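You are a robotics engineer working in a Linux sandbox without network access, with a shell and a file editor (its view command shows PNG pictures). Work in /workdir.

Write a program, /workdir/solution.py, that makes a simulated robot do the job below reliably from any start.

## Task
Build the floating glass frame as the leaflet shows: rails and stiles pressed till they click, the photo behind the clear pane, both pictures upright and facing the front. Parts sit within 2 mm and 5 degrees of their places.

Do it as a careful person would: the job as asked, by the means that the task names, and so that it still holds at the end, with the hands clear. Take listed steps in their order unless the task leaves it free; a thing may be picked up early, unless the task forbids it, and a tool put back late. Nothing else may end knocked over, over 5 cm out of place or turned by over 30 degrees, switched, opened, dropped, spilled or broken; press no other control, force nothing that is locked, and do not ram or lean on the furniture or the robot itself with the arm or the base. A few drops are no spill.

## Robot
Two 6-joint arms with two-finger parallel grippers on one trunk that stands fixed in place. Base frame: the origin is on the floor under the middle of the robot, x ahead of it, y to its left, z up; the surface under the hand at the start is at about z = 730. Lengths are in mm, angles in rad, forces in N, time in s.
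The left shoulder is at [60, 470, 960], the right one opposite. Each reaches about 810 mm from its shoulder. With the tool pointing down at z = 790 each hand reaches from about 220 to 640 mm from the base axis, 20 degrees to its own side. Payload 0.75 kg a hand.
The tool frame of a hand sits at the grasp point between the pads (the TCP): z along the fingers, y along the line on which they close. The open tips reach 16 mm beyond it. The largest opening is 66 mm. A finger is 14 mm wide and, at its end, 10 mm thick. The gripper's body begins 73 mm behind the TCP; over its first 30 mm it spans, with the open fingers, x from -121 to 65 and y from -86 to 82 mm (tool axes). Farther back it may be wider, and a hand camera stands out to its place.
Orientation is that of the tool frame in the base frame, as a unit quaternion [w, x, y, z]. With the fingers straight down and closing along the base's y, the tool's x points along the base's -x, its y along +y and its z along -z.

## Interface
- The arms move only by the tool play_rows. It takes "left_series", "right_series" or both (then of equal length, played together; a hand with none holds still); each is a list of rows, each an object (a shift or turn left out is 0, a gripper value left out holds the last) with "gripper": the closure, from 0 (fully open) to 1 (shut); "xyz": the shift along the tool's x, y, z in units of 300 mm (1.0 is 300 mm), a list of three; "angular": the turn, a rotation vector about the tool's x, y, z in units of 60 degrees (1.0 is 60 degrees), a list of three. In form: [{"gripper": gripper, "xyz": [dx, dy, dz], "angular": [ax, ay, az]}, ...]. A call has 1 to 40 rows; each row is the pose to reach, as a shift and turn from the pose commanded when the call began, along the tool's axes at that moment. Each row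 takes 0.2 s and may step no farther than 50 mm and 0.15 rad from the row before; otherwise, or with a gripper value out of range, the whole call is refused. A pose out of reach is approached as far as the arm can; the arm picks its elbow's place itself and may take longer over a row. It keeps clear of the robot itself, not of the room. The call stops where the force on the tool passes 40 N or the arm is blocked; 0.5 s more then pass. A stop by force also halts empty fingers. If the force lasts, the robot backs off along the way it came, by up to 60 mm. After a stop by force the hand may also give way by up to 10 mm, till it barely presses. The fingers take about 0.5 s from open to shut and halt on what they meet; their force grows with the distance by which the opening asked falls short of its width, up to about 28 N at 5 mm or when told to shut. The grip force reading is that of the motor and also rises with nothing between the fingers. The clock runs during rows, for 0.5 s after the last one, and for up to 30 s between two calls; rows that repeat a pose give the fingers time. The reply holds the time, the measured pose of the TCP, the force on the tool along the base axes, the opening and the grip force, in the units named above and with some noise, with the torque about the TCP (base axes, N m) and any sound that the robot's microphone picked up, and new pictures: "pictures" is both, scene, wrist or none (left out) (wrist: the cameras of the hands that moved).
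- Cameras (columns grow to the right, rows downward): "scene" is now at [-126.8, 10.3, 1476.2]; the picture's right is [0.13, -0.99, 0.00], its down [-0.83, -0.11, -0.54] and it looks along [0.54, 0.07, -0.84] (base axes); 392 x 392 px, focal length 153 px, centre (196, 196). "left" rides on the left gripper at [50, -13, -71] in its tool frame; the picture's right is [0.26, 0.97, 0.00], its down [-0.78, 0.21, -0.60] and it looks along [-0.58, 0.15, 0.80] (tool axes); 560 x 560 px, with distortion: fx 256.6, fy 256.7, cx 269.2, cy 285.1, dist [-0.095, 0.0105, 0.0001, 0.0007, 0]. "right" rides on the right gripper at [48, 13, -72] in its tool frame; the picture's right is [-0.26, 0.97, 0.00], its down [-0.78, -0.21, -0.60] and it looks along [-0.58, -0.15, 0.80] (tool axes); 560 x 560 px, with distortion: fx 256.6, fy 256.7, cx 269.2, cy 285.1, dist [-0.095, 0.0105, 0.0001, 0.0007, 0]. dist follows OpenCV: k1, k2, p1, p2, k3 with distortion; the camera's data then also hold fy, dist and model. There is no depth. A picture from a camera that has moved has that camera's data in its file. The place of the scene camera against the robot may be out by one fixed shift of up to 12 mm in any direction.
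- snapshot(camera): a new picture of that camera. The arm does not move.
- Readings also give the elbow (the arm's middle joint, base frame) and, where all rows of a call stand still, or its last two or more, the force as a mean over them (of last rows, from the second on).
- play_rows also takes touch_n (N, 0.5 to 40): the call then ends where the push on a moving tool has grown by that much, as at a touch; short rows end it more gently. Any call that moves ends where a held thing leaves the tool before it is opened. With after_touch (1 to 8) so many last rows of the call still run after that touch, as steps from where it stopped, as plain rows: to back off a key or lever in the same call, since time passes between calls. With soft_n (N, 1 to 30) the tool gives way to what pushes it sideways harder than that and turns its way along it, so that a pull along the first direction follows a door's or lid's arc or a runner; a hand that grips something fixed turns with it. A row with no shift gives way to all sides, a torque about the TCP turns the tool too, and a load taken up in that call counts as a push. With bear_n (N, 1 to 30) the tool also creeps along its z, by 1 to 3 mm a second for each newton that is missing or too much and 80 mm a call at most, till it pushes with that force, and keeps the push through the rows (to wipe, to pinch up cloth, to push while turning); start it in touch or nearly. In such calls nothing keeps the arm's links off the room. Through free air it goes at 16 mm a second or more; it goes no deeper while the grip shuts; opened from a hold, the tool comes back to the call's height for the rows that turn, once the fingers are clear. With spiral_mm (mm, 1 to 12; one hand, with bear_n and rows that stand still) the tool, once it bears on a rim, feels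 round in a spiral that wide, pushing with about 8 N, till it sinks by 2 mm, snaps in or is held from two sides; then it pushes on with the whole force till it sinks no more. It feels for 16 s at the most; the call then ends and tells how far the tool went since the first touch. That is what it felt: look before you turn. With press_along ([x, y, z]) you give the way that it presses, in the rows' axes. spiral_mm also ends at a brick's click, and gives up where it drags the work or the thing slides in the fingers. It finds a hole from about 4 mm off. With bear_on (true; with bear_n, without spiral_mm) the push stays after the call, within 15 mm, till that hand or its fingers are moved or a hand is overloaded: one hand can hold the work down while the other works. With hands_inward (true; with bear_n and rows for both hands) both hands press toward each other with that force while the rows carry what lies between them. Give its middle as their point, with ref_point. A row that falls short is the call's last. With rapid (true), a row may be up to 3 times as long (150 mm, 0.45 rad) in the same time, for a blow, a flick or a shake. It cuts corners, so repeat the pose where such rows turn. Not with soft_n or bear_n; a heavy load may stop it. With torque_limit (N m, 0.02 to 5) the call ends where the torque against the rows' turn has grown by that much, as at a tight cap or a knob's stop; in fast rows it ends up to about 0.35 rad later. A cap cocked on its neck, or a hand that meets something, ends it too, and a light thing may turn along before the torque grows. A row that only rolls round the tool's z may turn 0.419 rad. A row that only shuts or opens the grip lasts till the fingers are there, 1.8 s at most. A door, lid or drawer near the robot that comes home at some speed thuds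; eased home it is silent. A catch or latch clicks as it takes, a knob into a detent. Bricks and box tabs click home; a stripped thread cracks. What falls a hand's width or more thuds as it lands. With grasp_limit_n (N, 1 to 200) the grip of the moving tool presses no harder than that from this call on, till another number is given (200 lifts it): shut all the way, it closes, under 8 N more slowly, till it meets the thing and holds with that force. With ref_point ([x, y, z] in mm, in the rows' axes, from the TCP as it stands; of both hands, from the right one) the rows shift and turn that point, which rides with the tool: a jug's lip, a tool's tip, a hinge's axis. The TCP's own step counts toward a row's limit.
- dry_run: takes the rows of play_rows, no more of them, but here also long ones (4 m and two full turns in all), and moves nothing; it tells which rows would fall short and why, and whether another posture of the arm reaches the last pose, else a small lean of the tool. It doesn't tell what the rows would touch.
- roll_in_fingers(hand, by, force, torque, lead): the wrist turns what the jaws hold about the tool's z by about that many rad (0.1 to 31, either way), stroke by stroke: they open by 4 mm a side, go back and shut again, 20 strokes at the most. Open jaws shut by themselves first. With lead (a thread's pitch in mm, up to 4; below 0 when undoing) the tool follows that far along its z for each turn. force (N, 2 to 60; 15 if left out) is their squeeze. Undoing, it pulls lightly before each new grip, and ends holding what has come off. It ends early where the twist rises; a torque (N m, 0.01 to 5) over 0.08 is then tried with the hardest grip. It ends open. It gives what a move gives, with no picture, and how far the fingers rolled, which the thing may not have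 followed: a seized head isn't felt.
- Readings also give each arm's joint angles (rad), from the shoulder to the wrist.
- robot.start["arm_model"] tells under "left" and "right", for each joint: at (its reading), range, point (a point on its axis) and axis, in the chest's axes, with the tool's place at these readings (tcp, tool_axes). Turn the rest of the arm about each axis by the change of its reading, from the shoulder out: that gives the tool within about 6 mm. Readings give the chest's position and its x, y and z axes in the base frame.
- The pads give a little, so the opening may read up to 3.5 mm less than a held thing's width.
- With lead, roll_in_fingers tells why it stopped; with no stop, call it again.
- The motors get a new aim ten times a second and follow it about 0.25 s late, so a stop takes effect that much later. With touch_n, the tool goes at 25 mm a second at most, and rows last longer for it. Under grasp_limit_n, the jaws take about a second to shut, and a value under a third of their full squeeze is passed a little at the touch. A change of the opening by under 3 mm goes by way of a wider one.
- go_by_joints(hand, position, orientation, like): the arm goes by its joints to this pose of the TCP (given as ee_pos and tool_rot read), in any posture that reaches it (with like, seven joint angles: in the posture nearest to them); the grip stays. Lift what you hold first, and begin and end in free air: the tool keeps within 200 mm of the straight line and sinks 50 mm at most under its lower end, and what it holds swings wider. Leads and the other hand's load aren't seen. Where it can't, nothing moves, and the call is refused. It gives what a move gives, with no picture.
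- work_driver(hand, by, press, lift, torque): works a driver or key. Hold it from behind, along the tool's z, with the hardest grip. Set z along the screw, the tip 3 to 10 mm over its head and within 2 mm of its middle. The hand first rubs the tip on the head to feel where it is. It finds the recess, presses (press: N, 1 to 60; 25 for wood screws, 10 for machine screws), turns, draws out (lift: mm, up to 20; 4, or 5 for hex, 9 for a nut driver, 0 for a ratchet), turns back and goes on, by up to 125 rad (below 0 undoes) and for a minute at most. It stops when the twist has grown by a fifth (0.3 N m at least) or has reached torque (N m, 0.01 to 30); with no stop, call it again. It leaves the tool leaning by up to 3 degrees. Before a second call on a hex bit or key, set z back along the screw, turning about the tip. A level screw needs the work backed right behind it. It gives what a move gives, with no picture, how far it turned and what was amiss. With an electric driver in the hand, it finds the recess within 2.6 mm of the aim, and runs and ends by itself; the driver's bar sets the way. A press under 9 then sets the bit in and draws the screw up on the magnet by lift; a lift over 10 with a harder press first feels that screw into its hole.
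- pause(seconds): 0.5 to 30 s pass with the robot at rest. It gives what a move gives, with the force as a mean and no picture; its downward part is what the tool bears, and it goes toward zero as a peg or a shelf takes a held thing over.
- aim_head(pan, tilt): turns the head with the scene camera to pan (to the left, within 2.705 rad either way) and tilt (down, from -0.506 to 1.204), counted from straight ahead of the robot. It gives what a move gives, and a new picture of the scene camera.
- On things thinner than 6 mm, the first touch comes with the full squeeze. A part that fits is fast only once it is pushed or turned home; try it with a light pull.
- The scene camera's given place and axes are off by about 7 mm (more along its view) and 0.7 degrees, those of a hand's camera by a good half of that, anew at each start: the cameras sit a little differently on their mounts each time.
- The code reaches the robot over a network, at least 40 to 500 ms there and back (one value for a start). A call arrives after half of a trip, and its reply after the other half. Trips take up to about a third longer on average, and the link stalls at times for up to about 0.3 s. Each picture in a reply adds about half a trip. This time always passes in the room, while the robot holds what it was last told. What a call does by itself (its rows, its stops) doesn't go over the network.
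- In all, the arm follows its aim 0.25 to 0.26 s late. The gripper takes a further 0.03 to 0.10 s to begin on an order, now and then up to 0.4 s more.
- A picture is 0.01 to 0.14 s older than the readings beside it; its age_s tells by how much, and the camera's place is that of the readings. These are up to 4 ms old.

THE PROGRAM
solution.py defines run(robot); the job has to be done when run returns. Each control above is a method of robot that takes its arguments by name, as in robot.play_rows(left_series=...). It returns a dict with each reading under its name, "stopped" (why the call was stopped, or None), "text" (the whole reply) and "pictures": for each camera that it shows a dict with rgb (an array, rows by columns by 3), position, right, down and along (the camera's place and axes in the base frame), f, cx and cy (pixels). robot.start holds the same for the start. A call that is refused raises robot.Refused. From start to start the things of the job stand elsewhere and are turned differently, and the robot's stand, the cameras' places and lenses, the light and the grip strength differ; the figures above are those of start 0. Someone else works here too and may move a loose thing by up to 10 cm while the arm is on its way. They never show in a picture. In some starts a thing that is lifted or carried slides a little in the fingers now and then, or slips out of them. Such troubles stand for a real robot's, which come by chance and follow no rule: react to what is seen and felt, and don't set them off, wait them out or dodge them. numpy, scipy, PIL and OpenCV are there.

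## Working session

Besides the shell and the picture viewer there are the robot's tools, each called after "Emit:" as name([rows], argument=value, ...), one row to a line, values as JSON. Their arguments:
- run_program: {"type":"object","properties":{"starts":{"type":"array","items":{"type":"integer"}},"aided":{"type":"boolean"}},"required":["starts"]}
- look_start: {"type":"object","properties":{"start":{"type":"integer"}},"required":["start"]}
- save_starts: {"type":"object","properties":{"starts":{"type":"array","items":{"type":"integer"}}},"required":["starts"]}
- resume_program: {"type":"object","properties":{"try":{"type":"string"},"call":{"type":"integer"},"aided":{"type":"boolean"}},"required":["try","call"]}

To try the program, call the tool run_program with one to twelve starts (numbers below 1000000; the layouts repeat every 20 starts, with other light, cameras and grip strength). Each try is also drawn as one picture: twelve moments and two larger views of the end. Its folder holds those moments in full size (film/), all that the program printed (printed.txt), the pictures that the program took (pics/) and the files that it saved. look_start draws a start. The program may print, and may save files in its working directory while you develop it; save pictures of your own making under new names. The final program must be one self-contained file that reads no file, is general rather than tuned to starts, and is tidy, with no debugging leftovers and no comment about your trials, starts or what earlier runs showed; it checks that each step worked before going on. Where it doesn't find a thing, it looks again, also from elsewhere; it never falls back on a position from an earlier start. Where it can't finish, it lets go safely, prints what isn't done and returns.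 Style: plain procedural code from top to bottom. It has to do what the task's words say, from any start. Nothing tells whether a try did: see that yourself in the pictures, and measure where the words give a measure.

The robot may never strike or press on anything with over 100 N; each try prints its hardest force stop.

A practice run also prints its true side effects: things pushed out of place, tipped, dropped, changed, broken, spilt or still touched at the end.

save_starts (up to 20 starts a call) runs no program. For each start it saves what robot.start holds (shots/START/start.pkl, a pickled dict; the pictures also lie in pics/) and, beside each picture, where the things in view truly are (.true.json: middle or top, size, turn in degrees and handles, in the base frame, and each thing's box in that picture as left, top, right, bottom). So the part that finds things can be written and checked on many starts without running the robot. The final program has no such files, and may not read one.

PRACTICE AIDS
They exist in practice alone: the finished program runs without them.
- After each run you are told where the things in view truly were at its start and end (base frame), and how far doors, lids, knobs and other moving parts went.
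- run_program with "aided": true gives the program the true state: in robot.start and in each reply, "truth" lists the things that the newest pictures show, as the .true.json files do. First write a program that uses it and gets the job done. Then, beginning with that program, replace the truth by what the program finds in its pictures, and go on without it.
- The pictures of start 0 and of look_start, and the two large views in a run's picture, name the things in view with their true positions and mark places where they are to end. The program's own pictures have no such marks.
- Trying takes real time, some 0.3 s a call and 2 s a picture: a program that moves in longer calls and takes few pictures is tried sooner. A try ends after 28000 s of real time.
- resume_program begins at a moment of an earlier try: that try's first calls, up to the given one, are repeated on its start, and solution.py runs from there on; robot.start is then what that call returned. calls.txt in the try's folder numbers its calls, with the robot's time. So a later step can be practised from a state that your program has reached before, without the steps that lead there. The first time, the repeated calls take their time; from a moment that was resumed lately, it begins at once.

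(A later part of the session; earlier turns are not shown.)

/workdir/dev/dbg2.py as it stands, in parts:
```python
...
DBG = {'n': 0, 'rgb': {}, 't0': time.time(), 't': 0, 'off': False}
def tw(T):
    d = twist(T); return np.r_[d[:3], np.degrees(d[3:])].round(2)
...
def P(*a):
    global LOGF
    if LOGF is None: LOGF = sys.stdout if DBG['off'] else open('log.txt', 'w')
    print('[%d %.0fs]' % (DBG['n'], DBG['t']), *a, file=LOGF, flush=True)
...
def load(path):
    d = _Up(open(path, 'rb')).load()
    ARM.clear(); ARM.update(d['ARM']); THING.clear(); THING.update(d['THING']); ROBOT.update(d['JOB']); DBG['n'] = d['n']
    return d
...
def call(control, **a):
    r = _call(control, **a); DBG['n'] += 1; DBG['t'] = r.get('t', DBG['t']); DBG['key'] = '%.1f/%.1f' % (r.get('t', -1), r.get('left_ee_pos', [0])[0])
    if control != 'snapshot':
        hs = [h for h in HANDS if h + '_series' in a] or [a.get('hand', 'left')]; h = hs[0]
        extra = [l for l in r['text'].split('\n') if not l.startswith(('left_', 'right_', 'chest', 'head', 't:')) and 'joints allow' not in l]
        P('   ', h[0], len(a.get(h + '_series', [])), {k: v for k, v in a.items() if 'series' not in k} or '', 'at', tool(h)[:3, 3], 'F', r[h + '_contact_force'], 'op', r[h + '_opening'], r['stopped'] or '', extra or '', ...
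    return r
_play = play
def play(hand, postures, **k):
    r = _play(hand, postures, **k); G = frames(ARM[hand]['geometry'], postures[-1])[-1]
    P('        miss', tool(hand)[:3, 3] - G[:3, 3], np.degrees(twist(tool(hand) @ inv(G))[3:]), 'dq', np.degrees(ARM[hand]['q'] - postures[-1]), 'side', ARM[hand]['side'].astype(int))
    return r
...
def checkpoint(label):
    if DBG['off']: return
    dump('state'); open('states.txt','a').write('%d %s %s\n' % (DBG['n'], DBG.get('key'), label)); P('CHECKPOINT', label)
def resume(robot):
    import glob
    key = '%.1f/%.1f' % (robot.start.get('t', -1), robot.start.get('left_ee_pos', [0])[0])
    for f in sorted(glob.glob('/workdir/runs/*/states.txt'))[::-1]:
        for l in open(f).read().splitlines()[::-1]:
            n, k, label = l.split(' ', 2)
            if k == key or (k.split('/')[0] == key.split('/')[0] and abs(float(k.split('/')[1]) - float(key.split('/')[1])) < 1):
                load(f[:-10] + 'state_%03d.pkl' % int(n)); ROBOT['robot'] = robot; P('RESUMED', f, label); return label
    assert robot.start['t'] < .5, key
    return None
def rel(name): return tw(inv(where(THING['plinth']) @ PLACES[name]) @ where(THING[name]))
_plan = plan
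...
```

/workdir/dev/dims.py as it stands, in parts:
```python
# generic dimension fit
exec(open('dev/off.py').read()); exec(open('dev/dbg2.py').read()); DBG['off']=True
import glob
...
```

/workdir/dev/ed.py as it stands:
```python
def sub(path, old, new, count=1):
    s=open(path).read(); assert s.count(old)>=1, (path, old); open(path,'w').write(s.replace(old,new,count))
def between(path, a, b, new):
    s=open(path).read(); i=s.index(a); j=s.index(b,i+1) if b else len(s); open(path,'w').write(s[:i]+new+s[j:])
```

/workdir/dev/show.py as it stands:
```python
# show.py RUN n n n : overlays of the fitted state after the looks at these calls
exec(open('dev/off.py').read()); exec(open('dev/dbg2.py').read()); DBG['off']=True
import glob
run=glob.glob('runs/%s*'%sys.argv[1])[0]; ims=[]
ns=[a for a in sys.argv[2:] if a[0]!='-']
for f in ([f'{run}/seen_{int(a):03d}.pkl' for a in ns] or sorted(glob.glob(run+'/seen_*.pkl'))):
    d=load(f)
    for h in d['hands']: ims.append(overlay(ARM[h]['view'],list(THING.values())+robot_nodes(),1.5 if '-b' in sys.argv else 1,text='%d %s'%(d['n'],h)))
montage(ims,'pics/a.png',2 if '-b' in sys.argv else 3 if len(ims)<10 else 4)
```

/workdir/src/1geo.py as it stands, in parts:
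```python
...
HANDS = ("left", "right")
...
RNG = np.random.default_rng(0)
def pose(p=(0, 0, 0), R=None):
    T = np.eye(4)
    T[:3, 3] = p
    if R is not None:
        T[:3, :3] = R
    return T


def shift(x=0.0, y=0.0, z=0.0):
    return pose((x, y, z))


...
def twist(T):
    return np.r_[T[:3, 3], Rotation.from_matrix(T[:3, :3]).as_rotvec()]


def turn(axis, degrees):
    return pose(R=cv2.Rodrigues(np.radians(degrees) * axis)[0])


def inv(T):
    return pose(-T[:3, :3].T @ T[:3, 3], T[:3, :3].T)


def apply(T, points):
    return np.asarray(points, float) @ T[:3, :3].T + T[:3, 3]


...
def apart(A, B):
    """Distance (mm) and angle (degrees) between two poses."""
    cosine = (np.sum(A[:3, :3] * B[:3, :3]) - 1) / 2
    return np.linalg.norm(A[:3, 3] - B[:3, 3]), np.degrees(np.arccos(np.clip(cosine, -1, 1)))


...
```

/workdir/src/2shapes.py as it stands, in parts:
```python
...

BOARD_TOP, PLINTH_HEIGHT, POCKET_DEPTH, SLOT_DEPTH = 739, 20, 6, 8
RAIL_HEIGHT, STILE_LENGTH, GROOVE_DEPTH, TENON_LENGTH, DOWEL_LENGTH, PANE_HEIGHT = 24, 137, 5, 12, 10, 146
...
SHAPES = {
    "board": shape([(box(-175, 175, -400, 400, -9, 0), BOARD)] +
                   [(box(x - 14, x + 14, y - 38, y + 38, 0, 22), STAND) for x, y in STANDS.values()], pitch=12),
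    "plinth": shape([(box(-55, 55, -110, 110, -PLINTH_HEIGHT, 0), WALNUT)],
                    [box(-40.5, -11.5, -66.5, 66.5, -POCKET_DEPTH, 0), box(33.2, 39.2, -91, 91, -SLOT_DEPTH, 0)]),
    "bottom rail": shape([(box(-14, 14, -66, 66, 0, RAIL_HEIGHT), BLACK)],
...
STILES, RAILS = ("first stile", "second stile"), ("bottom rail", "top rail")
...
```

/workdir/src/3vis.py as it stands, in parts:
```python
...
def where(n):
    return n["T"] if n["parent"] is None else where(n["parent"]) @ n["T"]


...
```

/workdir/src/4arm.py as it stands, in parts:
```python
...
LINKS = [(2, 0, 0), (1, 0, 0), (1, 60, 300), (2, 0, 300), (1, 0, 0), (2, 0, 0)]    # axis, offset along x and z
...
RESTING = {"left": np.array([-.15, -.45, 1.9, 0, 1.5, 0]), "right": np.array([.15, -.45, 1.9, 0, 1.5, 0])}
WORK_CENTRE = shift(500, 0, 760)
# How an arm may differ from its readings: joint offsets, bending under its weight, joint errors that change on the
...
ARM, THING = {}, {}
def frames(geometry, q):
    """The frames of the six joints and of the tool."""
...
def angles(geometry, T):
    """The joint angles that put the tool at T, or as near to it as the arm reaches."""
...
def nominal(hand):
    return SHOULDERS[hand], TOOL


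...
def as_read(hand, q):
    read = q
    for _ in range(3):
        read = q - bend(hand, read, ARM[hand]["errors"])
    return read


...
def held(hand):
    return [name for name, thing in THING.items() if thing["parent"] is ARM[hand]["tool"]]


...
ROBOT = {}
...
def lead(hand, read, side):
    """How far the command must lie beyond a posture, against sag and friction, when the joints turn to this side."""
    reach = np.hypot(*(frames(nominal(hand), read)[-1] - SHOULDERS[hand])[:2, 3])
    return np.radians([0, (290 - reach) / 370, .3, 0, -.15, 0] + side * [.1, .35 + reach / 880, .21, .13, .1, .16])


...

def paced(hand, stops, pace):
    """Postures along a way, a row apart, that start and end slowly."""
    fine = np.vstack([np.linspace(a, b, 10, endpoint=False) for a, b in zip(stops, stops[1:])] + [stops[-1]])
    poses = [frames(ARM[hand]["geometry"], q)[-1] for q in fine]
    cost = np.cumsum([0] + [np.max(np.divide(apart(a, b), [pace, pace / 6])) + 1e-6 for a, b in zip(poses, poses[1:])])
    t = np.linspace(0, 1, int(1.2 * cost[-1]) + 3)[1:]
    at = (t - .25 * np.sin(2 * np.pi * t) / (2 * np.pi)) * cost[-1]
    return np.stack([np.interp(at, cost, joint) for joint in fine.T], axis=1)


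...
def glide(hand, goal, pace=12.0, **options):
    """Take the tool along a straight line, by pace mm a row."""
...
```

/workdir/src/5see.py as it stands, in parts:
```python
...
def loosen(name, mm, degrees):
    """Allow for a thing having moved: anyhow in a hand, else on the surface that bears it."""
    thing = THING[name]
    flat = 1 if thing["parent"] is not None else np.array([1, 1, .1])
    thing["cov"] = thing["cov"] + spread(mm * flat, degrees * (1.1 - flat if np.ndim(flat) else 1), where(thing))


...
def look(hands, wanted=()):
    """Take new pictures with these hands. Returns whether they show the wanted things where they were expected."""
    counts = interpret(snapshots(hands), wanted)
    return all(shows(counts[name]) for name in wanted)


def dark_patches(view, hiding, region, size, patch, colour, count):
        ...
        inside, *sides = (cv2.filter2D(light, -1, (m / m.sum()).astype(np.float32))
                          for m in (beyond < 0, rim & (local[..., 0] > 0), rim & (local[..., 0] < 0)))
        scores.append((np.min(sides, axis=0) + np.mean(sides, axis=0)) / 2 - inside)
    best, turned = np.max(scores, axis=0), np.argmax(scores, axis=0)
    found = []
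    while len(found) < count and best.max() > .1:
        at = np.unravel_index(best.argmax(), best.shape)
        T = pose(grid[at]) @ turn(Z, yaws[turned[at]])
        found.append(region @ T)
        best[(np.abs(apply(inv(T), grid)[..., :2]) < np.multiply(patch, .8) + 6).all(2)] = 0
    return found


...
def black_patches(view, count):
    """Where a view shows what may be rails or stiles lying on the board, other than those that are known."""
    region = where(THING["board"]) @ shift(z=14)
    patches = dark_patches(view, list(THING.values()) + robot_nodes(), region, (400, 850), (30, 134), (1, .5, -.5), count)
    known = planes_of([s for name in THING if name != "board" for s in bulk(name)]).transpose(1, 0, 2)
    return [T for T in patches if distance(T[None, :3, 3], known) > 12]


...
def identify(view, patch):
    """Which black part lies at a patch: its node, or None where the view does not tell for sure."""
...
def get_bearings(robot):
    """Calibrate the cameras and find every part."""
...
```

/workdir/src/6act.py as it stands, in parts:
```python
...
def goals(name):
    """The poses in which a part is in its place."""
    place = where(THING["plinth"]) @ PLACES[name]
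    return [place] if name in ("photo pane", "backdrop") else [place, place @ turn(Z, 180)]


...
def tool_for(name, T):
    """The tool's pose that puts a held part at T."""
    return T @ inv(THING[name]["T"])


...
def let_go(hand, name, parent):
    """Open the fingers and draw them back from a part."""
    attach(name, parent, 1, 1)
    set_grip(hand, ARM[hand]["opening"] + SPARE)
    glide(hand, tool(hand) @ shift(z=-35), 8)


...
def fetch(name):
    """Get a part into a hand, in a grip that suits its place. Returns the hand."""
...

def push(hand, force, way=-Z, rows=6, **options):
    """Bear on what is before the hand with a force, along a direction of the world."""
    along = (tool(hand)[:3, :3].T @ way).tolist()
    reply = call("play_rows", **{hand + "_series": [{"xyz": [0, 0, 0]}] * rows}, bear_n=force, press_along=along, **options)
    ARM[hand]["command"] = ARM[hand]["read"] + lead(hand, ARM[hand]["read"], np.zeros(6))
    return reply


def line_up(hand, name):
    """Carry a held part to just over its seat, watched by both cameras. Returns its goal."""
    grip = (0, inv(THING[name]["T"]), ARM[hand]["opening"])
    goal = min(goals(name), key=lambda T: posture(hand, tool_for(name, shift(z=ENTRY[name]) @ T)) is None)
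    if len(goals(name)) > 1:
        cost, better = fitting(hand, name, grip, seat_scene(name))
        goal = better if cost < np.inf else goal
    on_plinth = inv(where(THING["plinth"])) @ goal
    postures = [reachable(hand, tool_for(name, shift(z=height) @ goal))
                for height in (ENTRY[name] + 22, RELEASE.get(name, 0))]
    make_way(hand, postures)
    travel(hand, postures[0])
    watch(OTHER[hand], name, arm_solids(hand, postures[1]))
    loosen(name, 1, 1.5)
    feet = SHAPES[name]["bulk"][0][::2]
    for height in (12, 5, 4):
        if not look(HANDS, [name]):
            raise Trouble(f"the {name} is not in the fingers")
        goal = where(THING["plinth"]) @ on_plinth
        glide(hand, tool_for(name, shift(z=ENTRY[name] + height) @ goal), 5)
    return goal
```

```bash
cd /workdir && python - <<'EOF'
exec(open('dev/ed.py').read())
between('src/4arm.py','def play(','def paced','''def send(hand, commands, **options):
    """Command the arm to postures, one a row. Returns the reply, in which a row that fell short counts as a stop."""
    arm = ARM[hand]
    poses = [frames(nominal(hand), arm["command"])[-1]]
    for a, b in zip([arm["command"], *commands], commands):
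        mm, degrees = apart(poses[-1], frames(nominal(hand), b)[-1])
        parts = int(max(mm / 46, degrees / 7.8, np.abs(b - a).max() / .25)) + 1
        poses += [frames(nominal(hand), q)[-1] for q in np.linspace(a, b, parts + 1)[1:]]
    for first in range(0, len(poses) - 1, 40):
        steps = [twist(inv(poses[first]) @ T) for T in poses[first + 1:first + 41]]
        rows = [{"xyz": (d[:3] / 300).tolist(), "angular": (d[3:] / (np.pi / 3)).tolist()} for d in steps]
        reply = call("play_rows", **{hand + "_series": rows}, **options)
        if reply["stopped"] or "out of reach" in reply["text"]:
            arm["command"] = arm["read"] + lead(hand, arm["read"], np.zeros(6))
            return reply
    arm["command"] = commands[-1]
    return reply


def play(hand, postures, touching=False, **options):
    """Lead the arm through true postures, one a row. The joints end unstrained, so that they do not creep."""
    arm = ARM[hand]
    commands, last, side = [], arm["read"], arm["side"]
    for read in [as_read(hand, q) for q in postures]:
        turning = np.abs(read - last) > np.radians([.03, .04, .05, .12, .12, .12])
        side, last = np.where(turning, np.sign(read - last), side), np.where(turning, read, last)
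        commands.append(read + lead(hand, read, side))
    commands += [commands[-1], read + lead(hand, read, .4 * side)]
    reply = send(hand, commands, **options)
    if arm["command"] is commands[-1] and not touching:    # what the arm missed by is made up for from now on
        arm["command"] = arm["read"] + lead(hand, arm["read"], .4 * side)
    arm["side"] = side
    return reply


def bear(hand, steps, spot, jiggle=0.0):
    """Push through a spot of the tool's frame, in steps of (tool pose, force), one a row; then ease off.

    The soft joints are strained so as to give just that force. Jiggling them frees them of their friction."""
    commands = []
    for k, (T, force) in enumerate(steps):
        q = angles(ARM[hand]["geometry"], T)
        joints, read = frames(ARM[hand]["geometry"], q), as_read(hand, q)
        torque = np.array([np.cross(apply(T, spot) - J[:3, 3], force) @ J[:3, axis] / 1000
                           for J, (axis, _, _) in zip(joints, LINKS)])
        side = np.sign(angles(ARM[hand]["geometry"], shift(z=-1) @ T) - q)
        side = jiggle * RNG.choice([-1, 1], 6) if jiggle and k < len(steps) - 2 else side
        commands.append(read + lead(hand, read, side) + torque / STIFFNESS)
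    reply = send(hand, commands)
    ARM[hand]["side"] = side
    return reply


def ease_off(hand):
    """Take the strain out of an arm where it stands."""
    send(hand, [ARM[hand]["read"] + lead(hand, ARM[hand]["read"], np.zeros(6))] * 2)


''')
sub('src/4arm.py','WORK_CENTRE =','STIFFNESS = np.array([150, 230, 280, 70, 90, 8])    # of the joints, in N m a radian\nWORK_CENTRE =')
between('src/6act.py','def push(','def line_up','')
sub('src/2shapes.py','= 739, 20, 6, 8','= 739, 20, 8, 8')
sub('dev/dbg2.py',"DBG['key'] = '%.1f/%.1f' % (r.get('t', -1), r.get('left_ee_pos', [0])[0])","DBG['key'] = keyof(r)")
between('dev/dbg2.py','def resume(robot)','def rel(','''def keyof(r):
    return '%.1f' % r['t'] if 'left_ee_pos' in r else '/'.join('%.0f' % x for x in list(r['pictures'].values())[0]['position'])
def resume(robot):
    import glob
    if robot.start.get('t', 1) < .5: return None
    key = keyof(robot.start); P('KEY', key, list(robot.start)[:5])
    for f in sorted(glob.glob('/workdir/runs/*/states.txt'))[::-1]:
        for l in open(f).read().splitlines()[::-1]:
            n, k, label = l.split(' ', 2)
            if k == key:
                load(f[:-10] + 'state_%03d.pkl' % int(n)); ROBOT['robot'] = robot; DBG['key'] = key; P('RESUMED', f, label); return label
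    raise Exception('no state ' + key)
''')
sub('dev/dbg2.py',"{k: v for k, v in a.items() if 'series' not in k} or ''","[k for k in a if 'series' not in k] or ''")
EOF
cat > dev/t7.py <<'EOF'
@guarded
def run(robot):
    at=resume(robot)
    if at is None:
        get_bearings(robot)
        checkpoint('found')
    name='bottom rail'
    if at in (None,'found'):
        hand=fetch(name); checkpoint('held')
    hand=[h for h in HANDS if held(h)][0]
    if at!='lined':
        goal=line_up(hand,name); look(HANDS,[name]); P('REL',rel(name)); checkpoint('lined')
    goal=min(goals(name),key=lambda g:apart(g,where(THING[name]))[1])
    def see():
        loosen(name,1,1.5); look(HANDS,[name]); P('REL',tw(where(THING[name])@inv(goal))[3:],where(THING[name])[:3,3]-goal[:3,3])
    c=goal[:3,3]; lean=pose(c)@turn(Y,3)@turn(X,-1.5)@pose(-c)@goal   # low corner at +x +y
    for z in (7,5): glide(hand,tool_for(name,shift(-1.2,-2,8+z)@lean),4); see()
    T=tool_for(name,shift(-1.2,-2,8)@lean); spot=THING[name]['T'][:3,3]
    bear(hand,[(shift(z=z)@T,[0,0,-f]) for z,f in [(3,0),(1.5,0),(0,0),(0,2),(0,4),(0,4)]],spot); see()
    T=tool_for(name,shift(0,0,6)@lean)
    for k in range(2):
        bear(hand,[(T,[2,2,-5])]*12,spot,1); see()
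    T=tool_for(name,shift(0,0,1)@goal)
    bear(hand,[(T,[1,1,-6])]*12,spot,1); see()
    for f in (10,15,22,30):
        r=bear(hand,[(T,[0,0,-f+4]),(T,[0,0,-f]),(T,[0,0,-f]),(T,[0,0,-f])],spot); see()
    ease_off(hand)
    let_go(hand,name,THING['plinth']); see(); checkpoint('rail in')
EOF
python build.py dbg2 t7; python dev/show.py 010_start3 7 9 12
```

```text
1304 lines
```

Emit:
run_program(starts=[8,10])

```text
start 8: the program ran to its end; ended at 197 s after 85 calls; force stops 0; side effects: none; picture: runs/012_start8/film.png
truly, at the start (base frame, mm): sunset photo pane middle [443.0, 390.0, 816.0], turned -90.0 degrees; clear cover pane middle [518.0, 450.0, 816.0], turned -90.0 degrees; backdrop picture middle [538.0, -105.0, 850.0], turned -90.0 degrees; mortised bottom rail middle [317.0, 408.0, 751.0], turned 146.0 degrees; grooved stile middle [368.0, -32.0, 753.0], turned -88.0 degrees; grooved stile middle [360.0, -86.0, 753.0], turned -93.0 degrees; nailed top rail middle [365.0, -170.0, 747.0], turned -2.0 degrees; floating frame parts board middle [425.0, 150.0, 745.0], turned -90.0 degrees; weighted plinth middle [475.0, 150.0, 749.0], turned -90.0 degrees; round foot middle [520.0, -345.0, 739.0], turned -90.0 degrees
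truly, at the end (base frame, mm): sunset photo pane middle [443.0, 390.0, 816.0], turned -90.0 degrees; clear cover pane middle [518.0, 450.0, 816.0], turned -90.0 degrees; backdrop picture middle [537.0, -105.0, 850.0], turned -90.0 degrees; mortised bottom rail middle [449.0, 151.0, 764.0], turned -90.0 degrees; grooved stile middle [368.0, -32.0, 753.0], turned -88.0 degrees; grooved stile middle [360.0, -86.0, 753.0], turned -93.0 degrees; nailed top rail middle [365.0, -170.0, 747.0], turned -2.0 degrees; weighted plinth middle [475.0, 151.0, 749.0], turned -90.0 degrees; floating frame parts board middle [425.0, 150.0, 745.0], turned -90.0 degrees; floating glass frame leaflet middle [764.0, 240.0, 863.0], turned -100.0 degrees; finial collar middle [520.0, -425.0, 735.0], turned -90.0 degrees; ball bead middle [520.0, -515.0, 744.0], turned -90.0 degrees; round foot middle [520.0, -345.0, 739.0], turned -90.0 degrees; spacer ring middle [520.0, -595.0, 734.0], turned -90.0 degrees

start 10: the program ran to its end; ended at 142 s after 74 calls; force stops 0; side effects: none; picture: runs/012_start10/film.png
truly, at the start (base frame, mm): sunset photo pane middle [443.0, 240.0, 816.0], turned -90.0 degrees; clear cover pane middle [518.0, 300.0, 816.0], turned -90.0 degrees; backdrop picture middle [538.0, -255.0, 850.0], turned -90.0 degrees; mortised bottom rail middle [346.0, 254.0, 751.0], turned -5.0 degrees; grooved stile middle [368.0, -182.0, 753.0], turned -88.0 degrees; grooved stile middle [360.0, -236.0, 753.0], turned -93.0 degrees; nailed top rail middle [365.0, -320.0, 747.0], turned -2.0 degrees; floating frame parts board middle [425.0, 0.0, 745.0], turned -90.0 degrees; weighted plinth middle [475.0, 0.0, 749.0], turned -90.0 degrees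; floating glass frame leaflet middle [748.0, -29.0, 863.0], turned -100.0 degrees
truly, at the end (base frame, mm): sunset photo pane middle [443.0, 240.0, 816.0], turned -90.0 degrees; clear cover pane middle [518.0, 300.0, 816.0], turned -90.0 degrees; backdrop picture middle [537.0, -255.0, 850.0], turned -90.0 degrees; mortised bottom rail middle [449.0, 3.0, 764.0], turned -91.0 degrees; grooved stile middle [368.0, -182.0, 753.0], turned -88.0 degrees; grooved stile middle [360.0, -236.0, 753.0], turned -93.0 degrees; nailed top rail middle [365.0, -320.0, 747.0], turned -2.0 degrees; weighted plinth middle [475.0, 3.0, 749.0], turned -90.0 degrees; floating frame parts board middle [425.0, 0.0, 745.0], turned -90.0 degrees; floating glass frame leaflet middle [748.0, -29.0, 863.0], turned -100.0 degrees; round foot middle [520.0, -495.0, 739.0], turned -90.0 degrees; tapered stem middle [610.0, -495.0, 741.0], turned -90.0 degrees
```

View /workdir/pics/a.png

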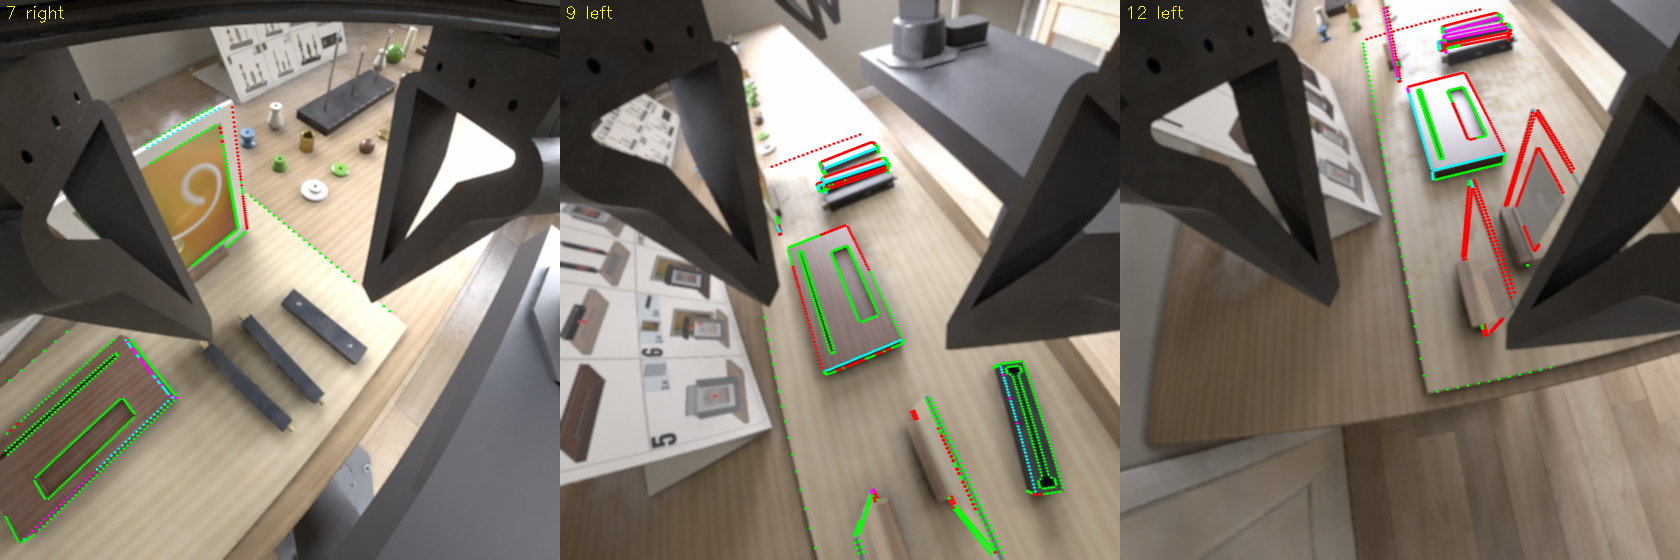

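```bash
cd /workdir && for s in 8 10; do echo == $s; n=$(grep lined runs/012_start$s/states.txt | cut -d' ' -f1); ./lg 012_start$s $n 199 'miss|innov|LOOK|moved'; done
```

```text
== 8
[50 156s] REL [1.64 -1.98 13.03 0.7 -0.46 -179.8]
[50 156s] CHECKPOINT lined
[51 159s] l 6 at [444.46 144.35 791.74] F [-3.2, 2.1, -0.6] op 27.0 
[53 159s] REL [-0.97 3.26 0.02] [-0.07 -2.04 13.19]
[54 162s] l 3 at [444.91 144.04 790.2] F [0.8, -1.3, -1.7] op 27.0 
[56 162s] REL [-1.5 2.77 0.27] [0.63 -2.57 11.23]
[57 165s] l 6 at [443.82 144.38 786.15] F [0.7, -0.2, 4.3] op 27.0 
[59 165s] REL [-1.41 3.93 -0.11] [-1.09 -2.42 7.24]
[60 169s] l 12 at [444.59 147.24 781.89] F [-0.9, -3.1, 5.0] op 27.0 
[62 169s] REL [-2.63 3.96 -0.16] [-0.67 0.27 3.38]
[63 174s] l 12 at [444.32 147.11 781.52] F [-1.0, -3.0, 2.9] op 27.0 
[65 174s] REL [-2.43 3.87 -0.15] [-0.68 0.29 3.14]
[66 178s] l 12 at [443.08 145.86 778.8] F [-0.1, -1.6, 12.5] op 27.0 ['heard: snap'] 
[68 178s] REL [-0.61 1.11 -0.09] [-0.56 0.13 0.51]
[69 181s] l 4 at [442.87 145.71 778.65] F [0.7, -0.8, 15.0] op 27.0 
[71 181s] REL [-0.51 1.36 -0.07] [-0.71 0.11 0.59]
[72 184s] l 4 at [442.86 145.73 778.67] F [2.2, -1.9, 19.9] op 27.0 
[74 184s] REL [-0.55 0.98 -0.06] [-0.53 0.05 0.55]
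[75 187s] l 4 at [442.94 145.96 778.59] F [2.7, -2.6, 22.3] op 27.0 
[77 187s] REL [-0.47 1.4 -0.05] [-0.69 0.1 0.6]
[78 190s] l 4 at [442.71 146.5 775.92] F [3.8, -2.4, 25.6] op 27.1 
[80 190s] REL [-0.62 0.84 -0.08] [-0.45 0.12 0.42]
[81 193s] l 3 at [442.4 146.79 776.88] F [-1.1, 1.4, -5.3] op 27.2 
[82 194s] l 1 at [442.78 146.57 776.99] F [-2.3, 1.2, -1.4] op 45.0 
[83 196s] l 7 at [441.3 146.23 809.42] F [2.6, -1.0, -1.7] op 45.0 
[85 196s] REL [-0.71 0.83 -0.12] [-0.36 0.19 0.19]
[85 196s] CHECKPOINT rail in
[85 196s] END real 344 s, cpu 78 s
== 10
[39 103s] REL [-0.89 2.93 9.24 0.67 -0.55 179.97]
[39 103s] CHECKPOINT lined
[40 106s] l 6 at [443.65 -14.67 793.8] F [0.5, -0.8, 0.0] op 27.1 
[42 106s] REL [-1.61 2.65 -0.29] [-0.92 -1.76 14.46]
[43 109s] l 3 at [445.23 -13.74 794.03] F [0.6, -1.3, 1.3] op 27.1 
[45 109s] REL [-1.89 3.08 0.42] [0.5 -1.26 14.64]
[46 112s] l 6 at [443.88 -12.79 782.37] F [-2.3, 1.3, 4.3] op 27.1 
[48 112s] REL [-1.17 3.34 -0.12] [-0.99 -0.31 2.82]
[49 117s] l 12 at [443.75 -11.46 779.9] F [-9.5, 3.6, 6.7] op 27.3 ['heard: snap'] 
[51 117s] REL [-0.31 1.63 -0.54] [-0.81 1.34 0.86]
[52 121s] l 12 at [443.49 -11.39 779.96] F [-1.8, -0.6, 9.9] op 27.3 
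[54 121s] REL [-0.23 1.32 -0.54] [-0.71 1.33 0.97]
[55 125s] l 12 at [443.21 -11.82 779.68] F [-5.7, 2.5, 11.2] op 26.8 
[57 125s] REL [-0.2 1.45 -0.49] [-0.77 1.05 1.03]
[58 128s] l 4 at [443.21 -12.17 779.65] F [-6.3, 6.2, 14.2] op 26.8 
[60 128s] REL [-0.16 1.66 -0.49] [-0.86 0.73 1.09]
[61 130s] l 4 at [443.25 -12.35 779.54] F [-1.5, 3.5, 20.5] op 26.8 
[63 130s] REL [-0.19 1.54 -0.45] [-0.8 0.67 1.05]
[64 133s] l 4 at [443.17 -12.28 779.28] F [1.3, -0.7, 23.3] op 26.8 
[66 133s] REL [-0.2 1.45 -0.45] [-0.75 0.87 1.01]
[67 136s] l 4 at [442.89 -11.85 777.44] F [2.5, -3.5, 30.2] op 27.1 
[69 136s] REL [-0.6 1.94 -0.28] [-0.93 0.7 0.52]
[70 138s] l 3 at [443.33 -12.37 776.46] F [3.7, -4.7, 1.4] op 27.0 ['heard: pop'] 
[71 139s] l 1 at [443.65 -11.74 776.25] F [4.0, -4.4, 1.4] op 45.3 
[72 142s] l 7 at [441.65 8.13 797.74] F [5.4, -5.0, -2.7] op 45.3 
[74 142s] REL [-0.18 2.01 -0.55] [-1.01 0.42 0.88]
[74 142s] CHECKPOINT rail in
[74 142s] END real 266 s, cpu 54 s
```

```bash
cd /workdir
sed -i 's/= 739, 20, 8, 8/= 739, 20, 7, 8/' src/2shapes.py
cat > dev/c7.py <<'EOF'
# patches and identification offline
exec(open('dev/off.py').read()); exec(build.src.replace('found.append(region @ T)','found.append(region @ T); SC[found[-1].tobytes()]=best.max()')); exec(open('dev/dbg2.py').read()); DBG['off']=True
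import glob
SC={}
_fit=fit;_em=end_match
def fit(*a):
    c=_fit(*a); print(c[0],int(c[0]@[4,-2,-1]),end='|'); return c
def end_match(*a):
    c=_em(*a); print('%.2f'%c,end=' '); return c
for f in sorted(glob.glob('runs/%s*/seen_*.pkl'%sys.argv[1]))[int(sys.argv[2]):int(sys.argv[3])]:
    d=load(f); v=ARM[d['hands'][0]]['view']
    if len(sys.argv)>4:
        for n in STILES+RAILS: THING.pop(n,None)
    for p in black_patches(v,5):
        print(f[-7:-4],d['hands'][0][0],'%.2f'%SC[p.tobytes()],(inv(where(THING['plinth']))@p)[:2,3].round(),end=' '); r=identify(v,p)
        print([k for k in SHAPES if r and SHAPES[k] is r['shape']][:1])
EOF
python dev/c7.py 010_start3 0 14 | sed 's/  */ /g'; echo;  python dev/c7.py 012_start8 0 12 | sed 's/  */ /g'
```

```text
003 l 1.82 [-114. -230.] []
003 l 1.76 [-106. -174.] []
003 l 1.26 [-138. 254.] [169 170 174] 162|[ 99 108 108] 72|[ 66 140 207] -223|['bottom rail']
003 l 1.18 [-126. -286.] []
003 l 0.59 [ 6. 123.] [ 60 141 187] -229|[13 69 69] -155|[ 62 134 227] -247|[]
005 l 1.60 [-106. -165.] []
005 l 0.68 [ 6. 123.] [ 57 124 164] -184|[12 70 70] -162|[ 83 156 204] -184|[]
005 l 0.40 [-114. -197.] []
005 l 0.40 [-158. -205.] []
005 l 0.32 [146. 424.] [ 36 133 214] -336|[ 55 108 108] -104|[ 74 184 223] -295|[]
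007 r 1.10 [-130. -305.] [ 61 109 196] -170|[68 68 68] 68|[ 94 135 179] -73|['top rail']
007 r 0.87 [-114. -233.] [ 50 97 159] -153|[51 58 58] 30|[122 124 178] 62|1.56 0.75 ['first stile']
007 r 0.81 [-110. -177.] []
007 r 0.33 [-118. -269.] [ 32 77 158] -184|[14 58 58] -118|[ 31 109 193] -287|[]
009 l 1.43 [-106. -173.] []
009 l 0.54 [ 10. 123.] [ 64 175 219] -313|[31 99 99] -173|[ 38 130 204] -312|[]
010 r 0.82 [-110. -178.] []
010 r 0.31 [138. -9.] []
010 r 0.30 [ -74. -209.] [ 33 79 151] -177|[14 58 58] -118|[20 58 92] -128|[]
012 l 1.37 [-102. -176.] []
012 l 0.84 [ 9. 124.] []
012 l 0.38 [-170. -209.] []
012 l 0.37 [ -58. -136.] []
013 r 0.82 [-110. -177.] []
013 r 0.30 [137. -9.] []
013 r 0.30 [ -74. -209.] [ 30 80 151] -191|[12 58 58] -126|[17 55 91] -133|[]
015 l 1.61 [-103. -173.] []
015 l 0.63 [ 10. 123.] [ 40 142 214] -338|[10 82 82] -206|[ 30 88 164] -220|[]
016 r 0.82 [-110. -177.] []
016 r 0.30 [138. -10.] []
016 r 0.29 [ -74. -209.] [ 27 74 154] -194|[12 58 58] -126|[ 18 65 133] -191|[]
018 r 0.80 [-106. -177.] [ 98 181 200] -170|[83 98 98] 38|[ 62 92 108] -44|['top rail']
018 r 0.30 [ -98. -209.] [ 30 69 127] -145|[ 9 41 42] -88|[ 21 54 122] -146|[]
020 l 0.73 [ -82. -165.] []
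020 l 0.52 [ 5. 123.] [ 41 136 197] -305|[15 77 77] -171|[ 64 130 198] -202|[]
020 l 0.49 [ -38. -205.] []
020 l 0.47 [ -54. -129.] []
022 l 0.46 [ 9. 123.] [ 50 106 156] -168|[ 6 24 24] -48|[35 54 94] -62|[]
022 l 0.28 [146. 59.] [ 60 104 197] -165|[ 53 108 108] -112|[ 95 154 205] -133|[]
022 l 0.23 [145. 423.] []
024 r 0.83 [-102. -177.] [ 99 146 206] -102|[53 83 83] -37|[138 138 200] 76|1.57 0.60 ['first stile']
024 r 0.37 [122. 71.] []
024 r 0.28 [ -82. -209.] [ 31 117 186] -296|[14 88 88] -208|[ 27 95 161] -243|[]
026 r 0.82 [-102. -177.] []
026 r 0.30 [122. 99.] []

003 l 1.25 [-158. 262.] [157 158 158] 154|[56 58 58] 50|[ 85 91 139] 19|['bottom rail']
003 l 0.39 [-250. 287.] []
003 l 0.29 [-122. 274.] [ 28 77 158] -200|[11 58 58] -130|[ 17 63 107] -165|[]
003 l 0.29 [ 2. 422.] []
005 r 1.02 [-110. -318.] [103 113 206] -20|[ 96 103 103] 75|[ 73 140 198] -186|['top rail']
005 r 0.76 [ -78. -182.] []
005 r 0.64 [ -90. -234.] []
005 r 0.29 [ 42. -233.] []
007 r 0.66 [-105. -178.] [ 64 78 166] -66|[87 99 99] 51|[ 69 76 101] 23|['top rail']
007 r 0.64 [-121. -230.] [ 53 99 171] -157|[54 63 63] 27|[102 122 177] -13|[]
007 r 0.44 [-70. -41.] [ 85 166 207] -199|[21 60 60] -96|[ 62 88 186] -114|[]
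009 l 1.34 [-109. -173.] []
009 l 1.25 [-113. -233.] []
009 l 0.69 [-113. -293.] []
009 l 0.33 [-234. 299.] []
009 l 0.30 [ 18. 423.] []
011 l 1.71 [-110. -169.] []
011 l 0.50 [ -6. 123.] []
011 l 0.37 [-170. -202.] []
011 l 0.33 [ -66. -125.] []
011 l 0.32 [-146. -137.] []
013 r 0.90 [-118. -229.] [ 46 140 206] -302|[ 54 103 103] -93|[111 114 171] 45|1.66 0.50 ['first stile']
013 r 0.40 [-90. 203.] []
013 r 0.32 [ 42. -237.] [ 65 124 174] -162|[18 44 44] -60|[ 90 177 212] -206|[]
015 l 1.23 [-106. -177.] []
015 l 0.26 [ 46. -237.] []
017 r 0.49 [ -74. -177.] []
017 r 0.41 [ 38. -237.] [ 74 144 204] -196|[61 98 98] -50|[100 140 179] -59|[]
019 l 1.15 [-106. -173.] []
019 l 0.74 [ -86. -205.] []
019 l 0.54 [ -2. 123.] [ 57 142 180] -236|[20 69 69] -127|[ 54 88 182] -142|[]
021 l 0.30 [ 25. 423.] [ 25 65 150] -180|[60 94 94] -42|[ 35 80 117] -137|[]
021 l 0.25 [ 2. 123.] []
021 l 0.23 [141. 423.] []
023 r 0.70 [-106. -177.] [ 86 125 214] -120|[ 92 108 108] 44|[ 96 113 138] 20|['top rail']
023 r 0.27 [-102. -209.] [ 39 114 174] -246|[18 85 85] -183|[ 30 87 166] -220|[]
025 l 1.21 [-106. -177.] [ 80 150 214] -194|[31 69 69] -83|[142 159 172] 78|1.49 0.93 ['first stile']
```

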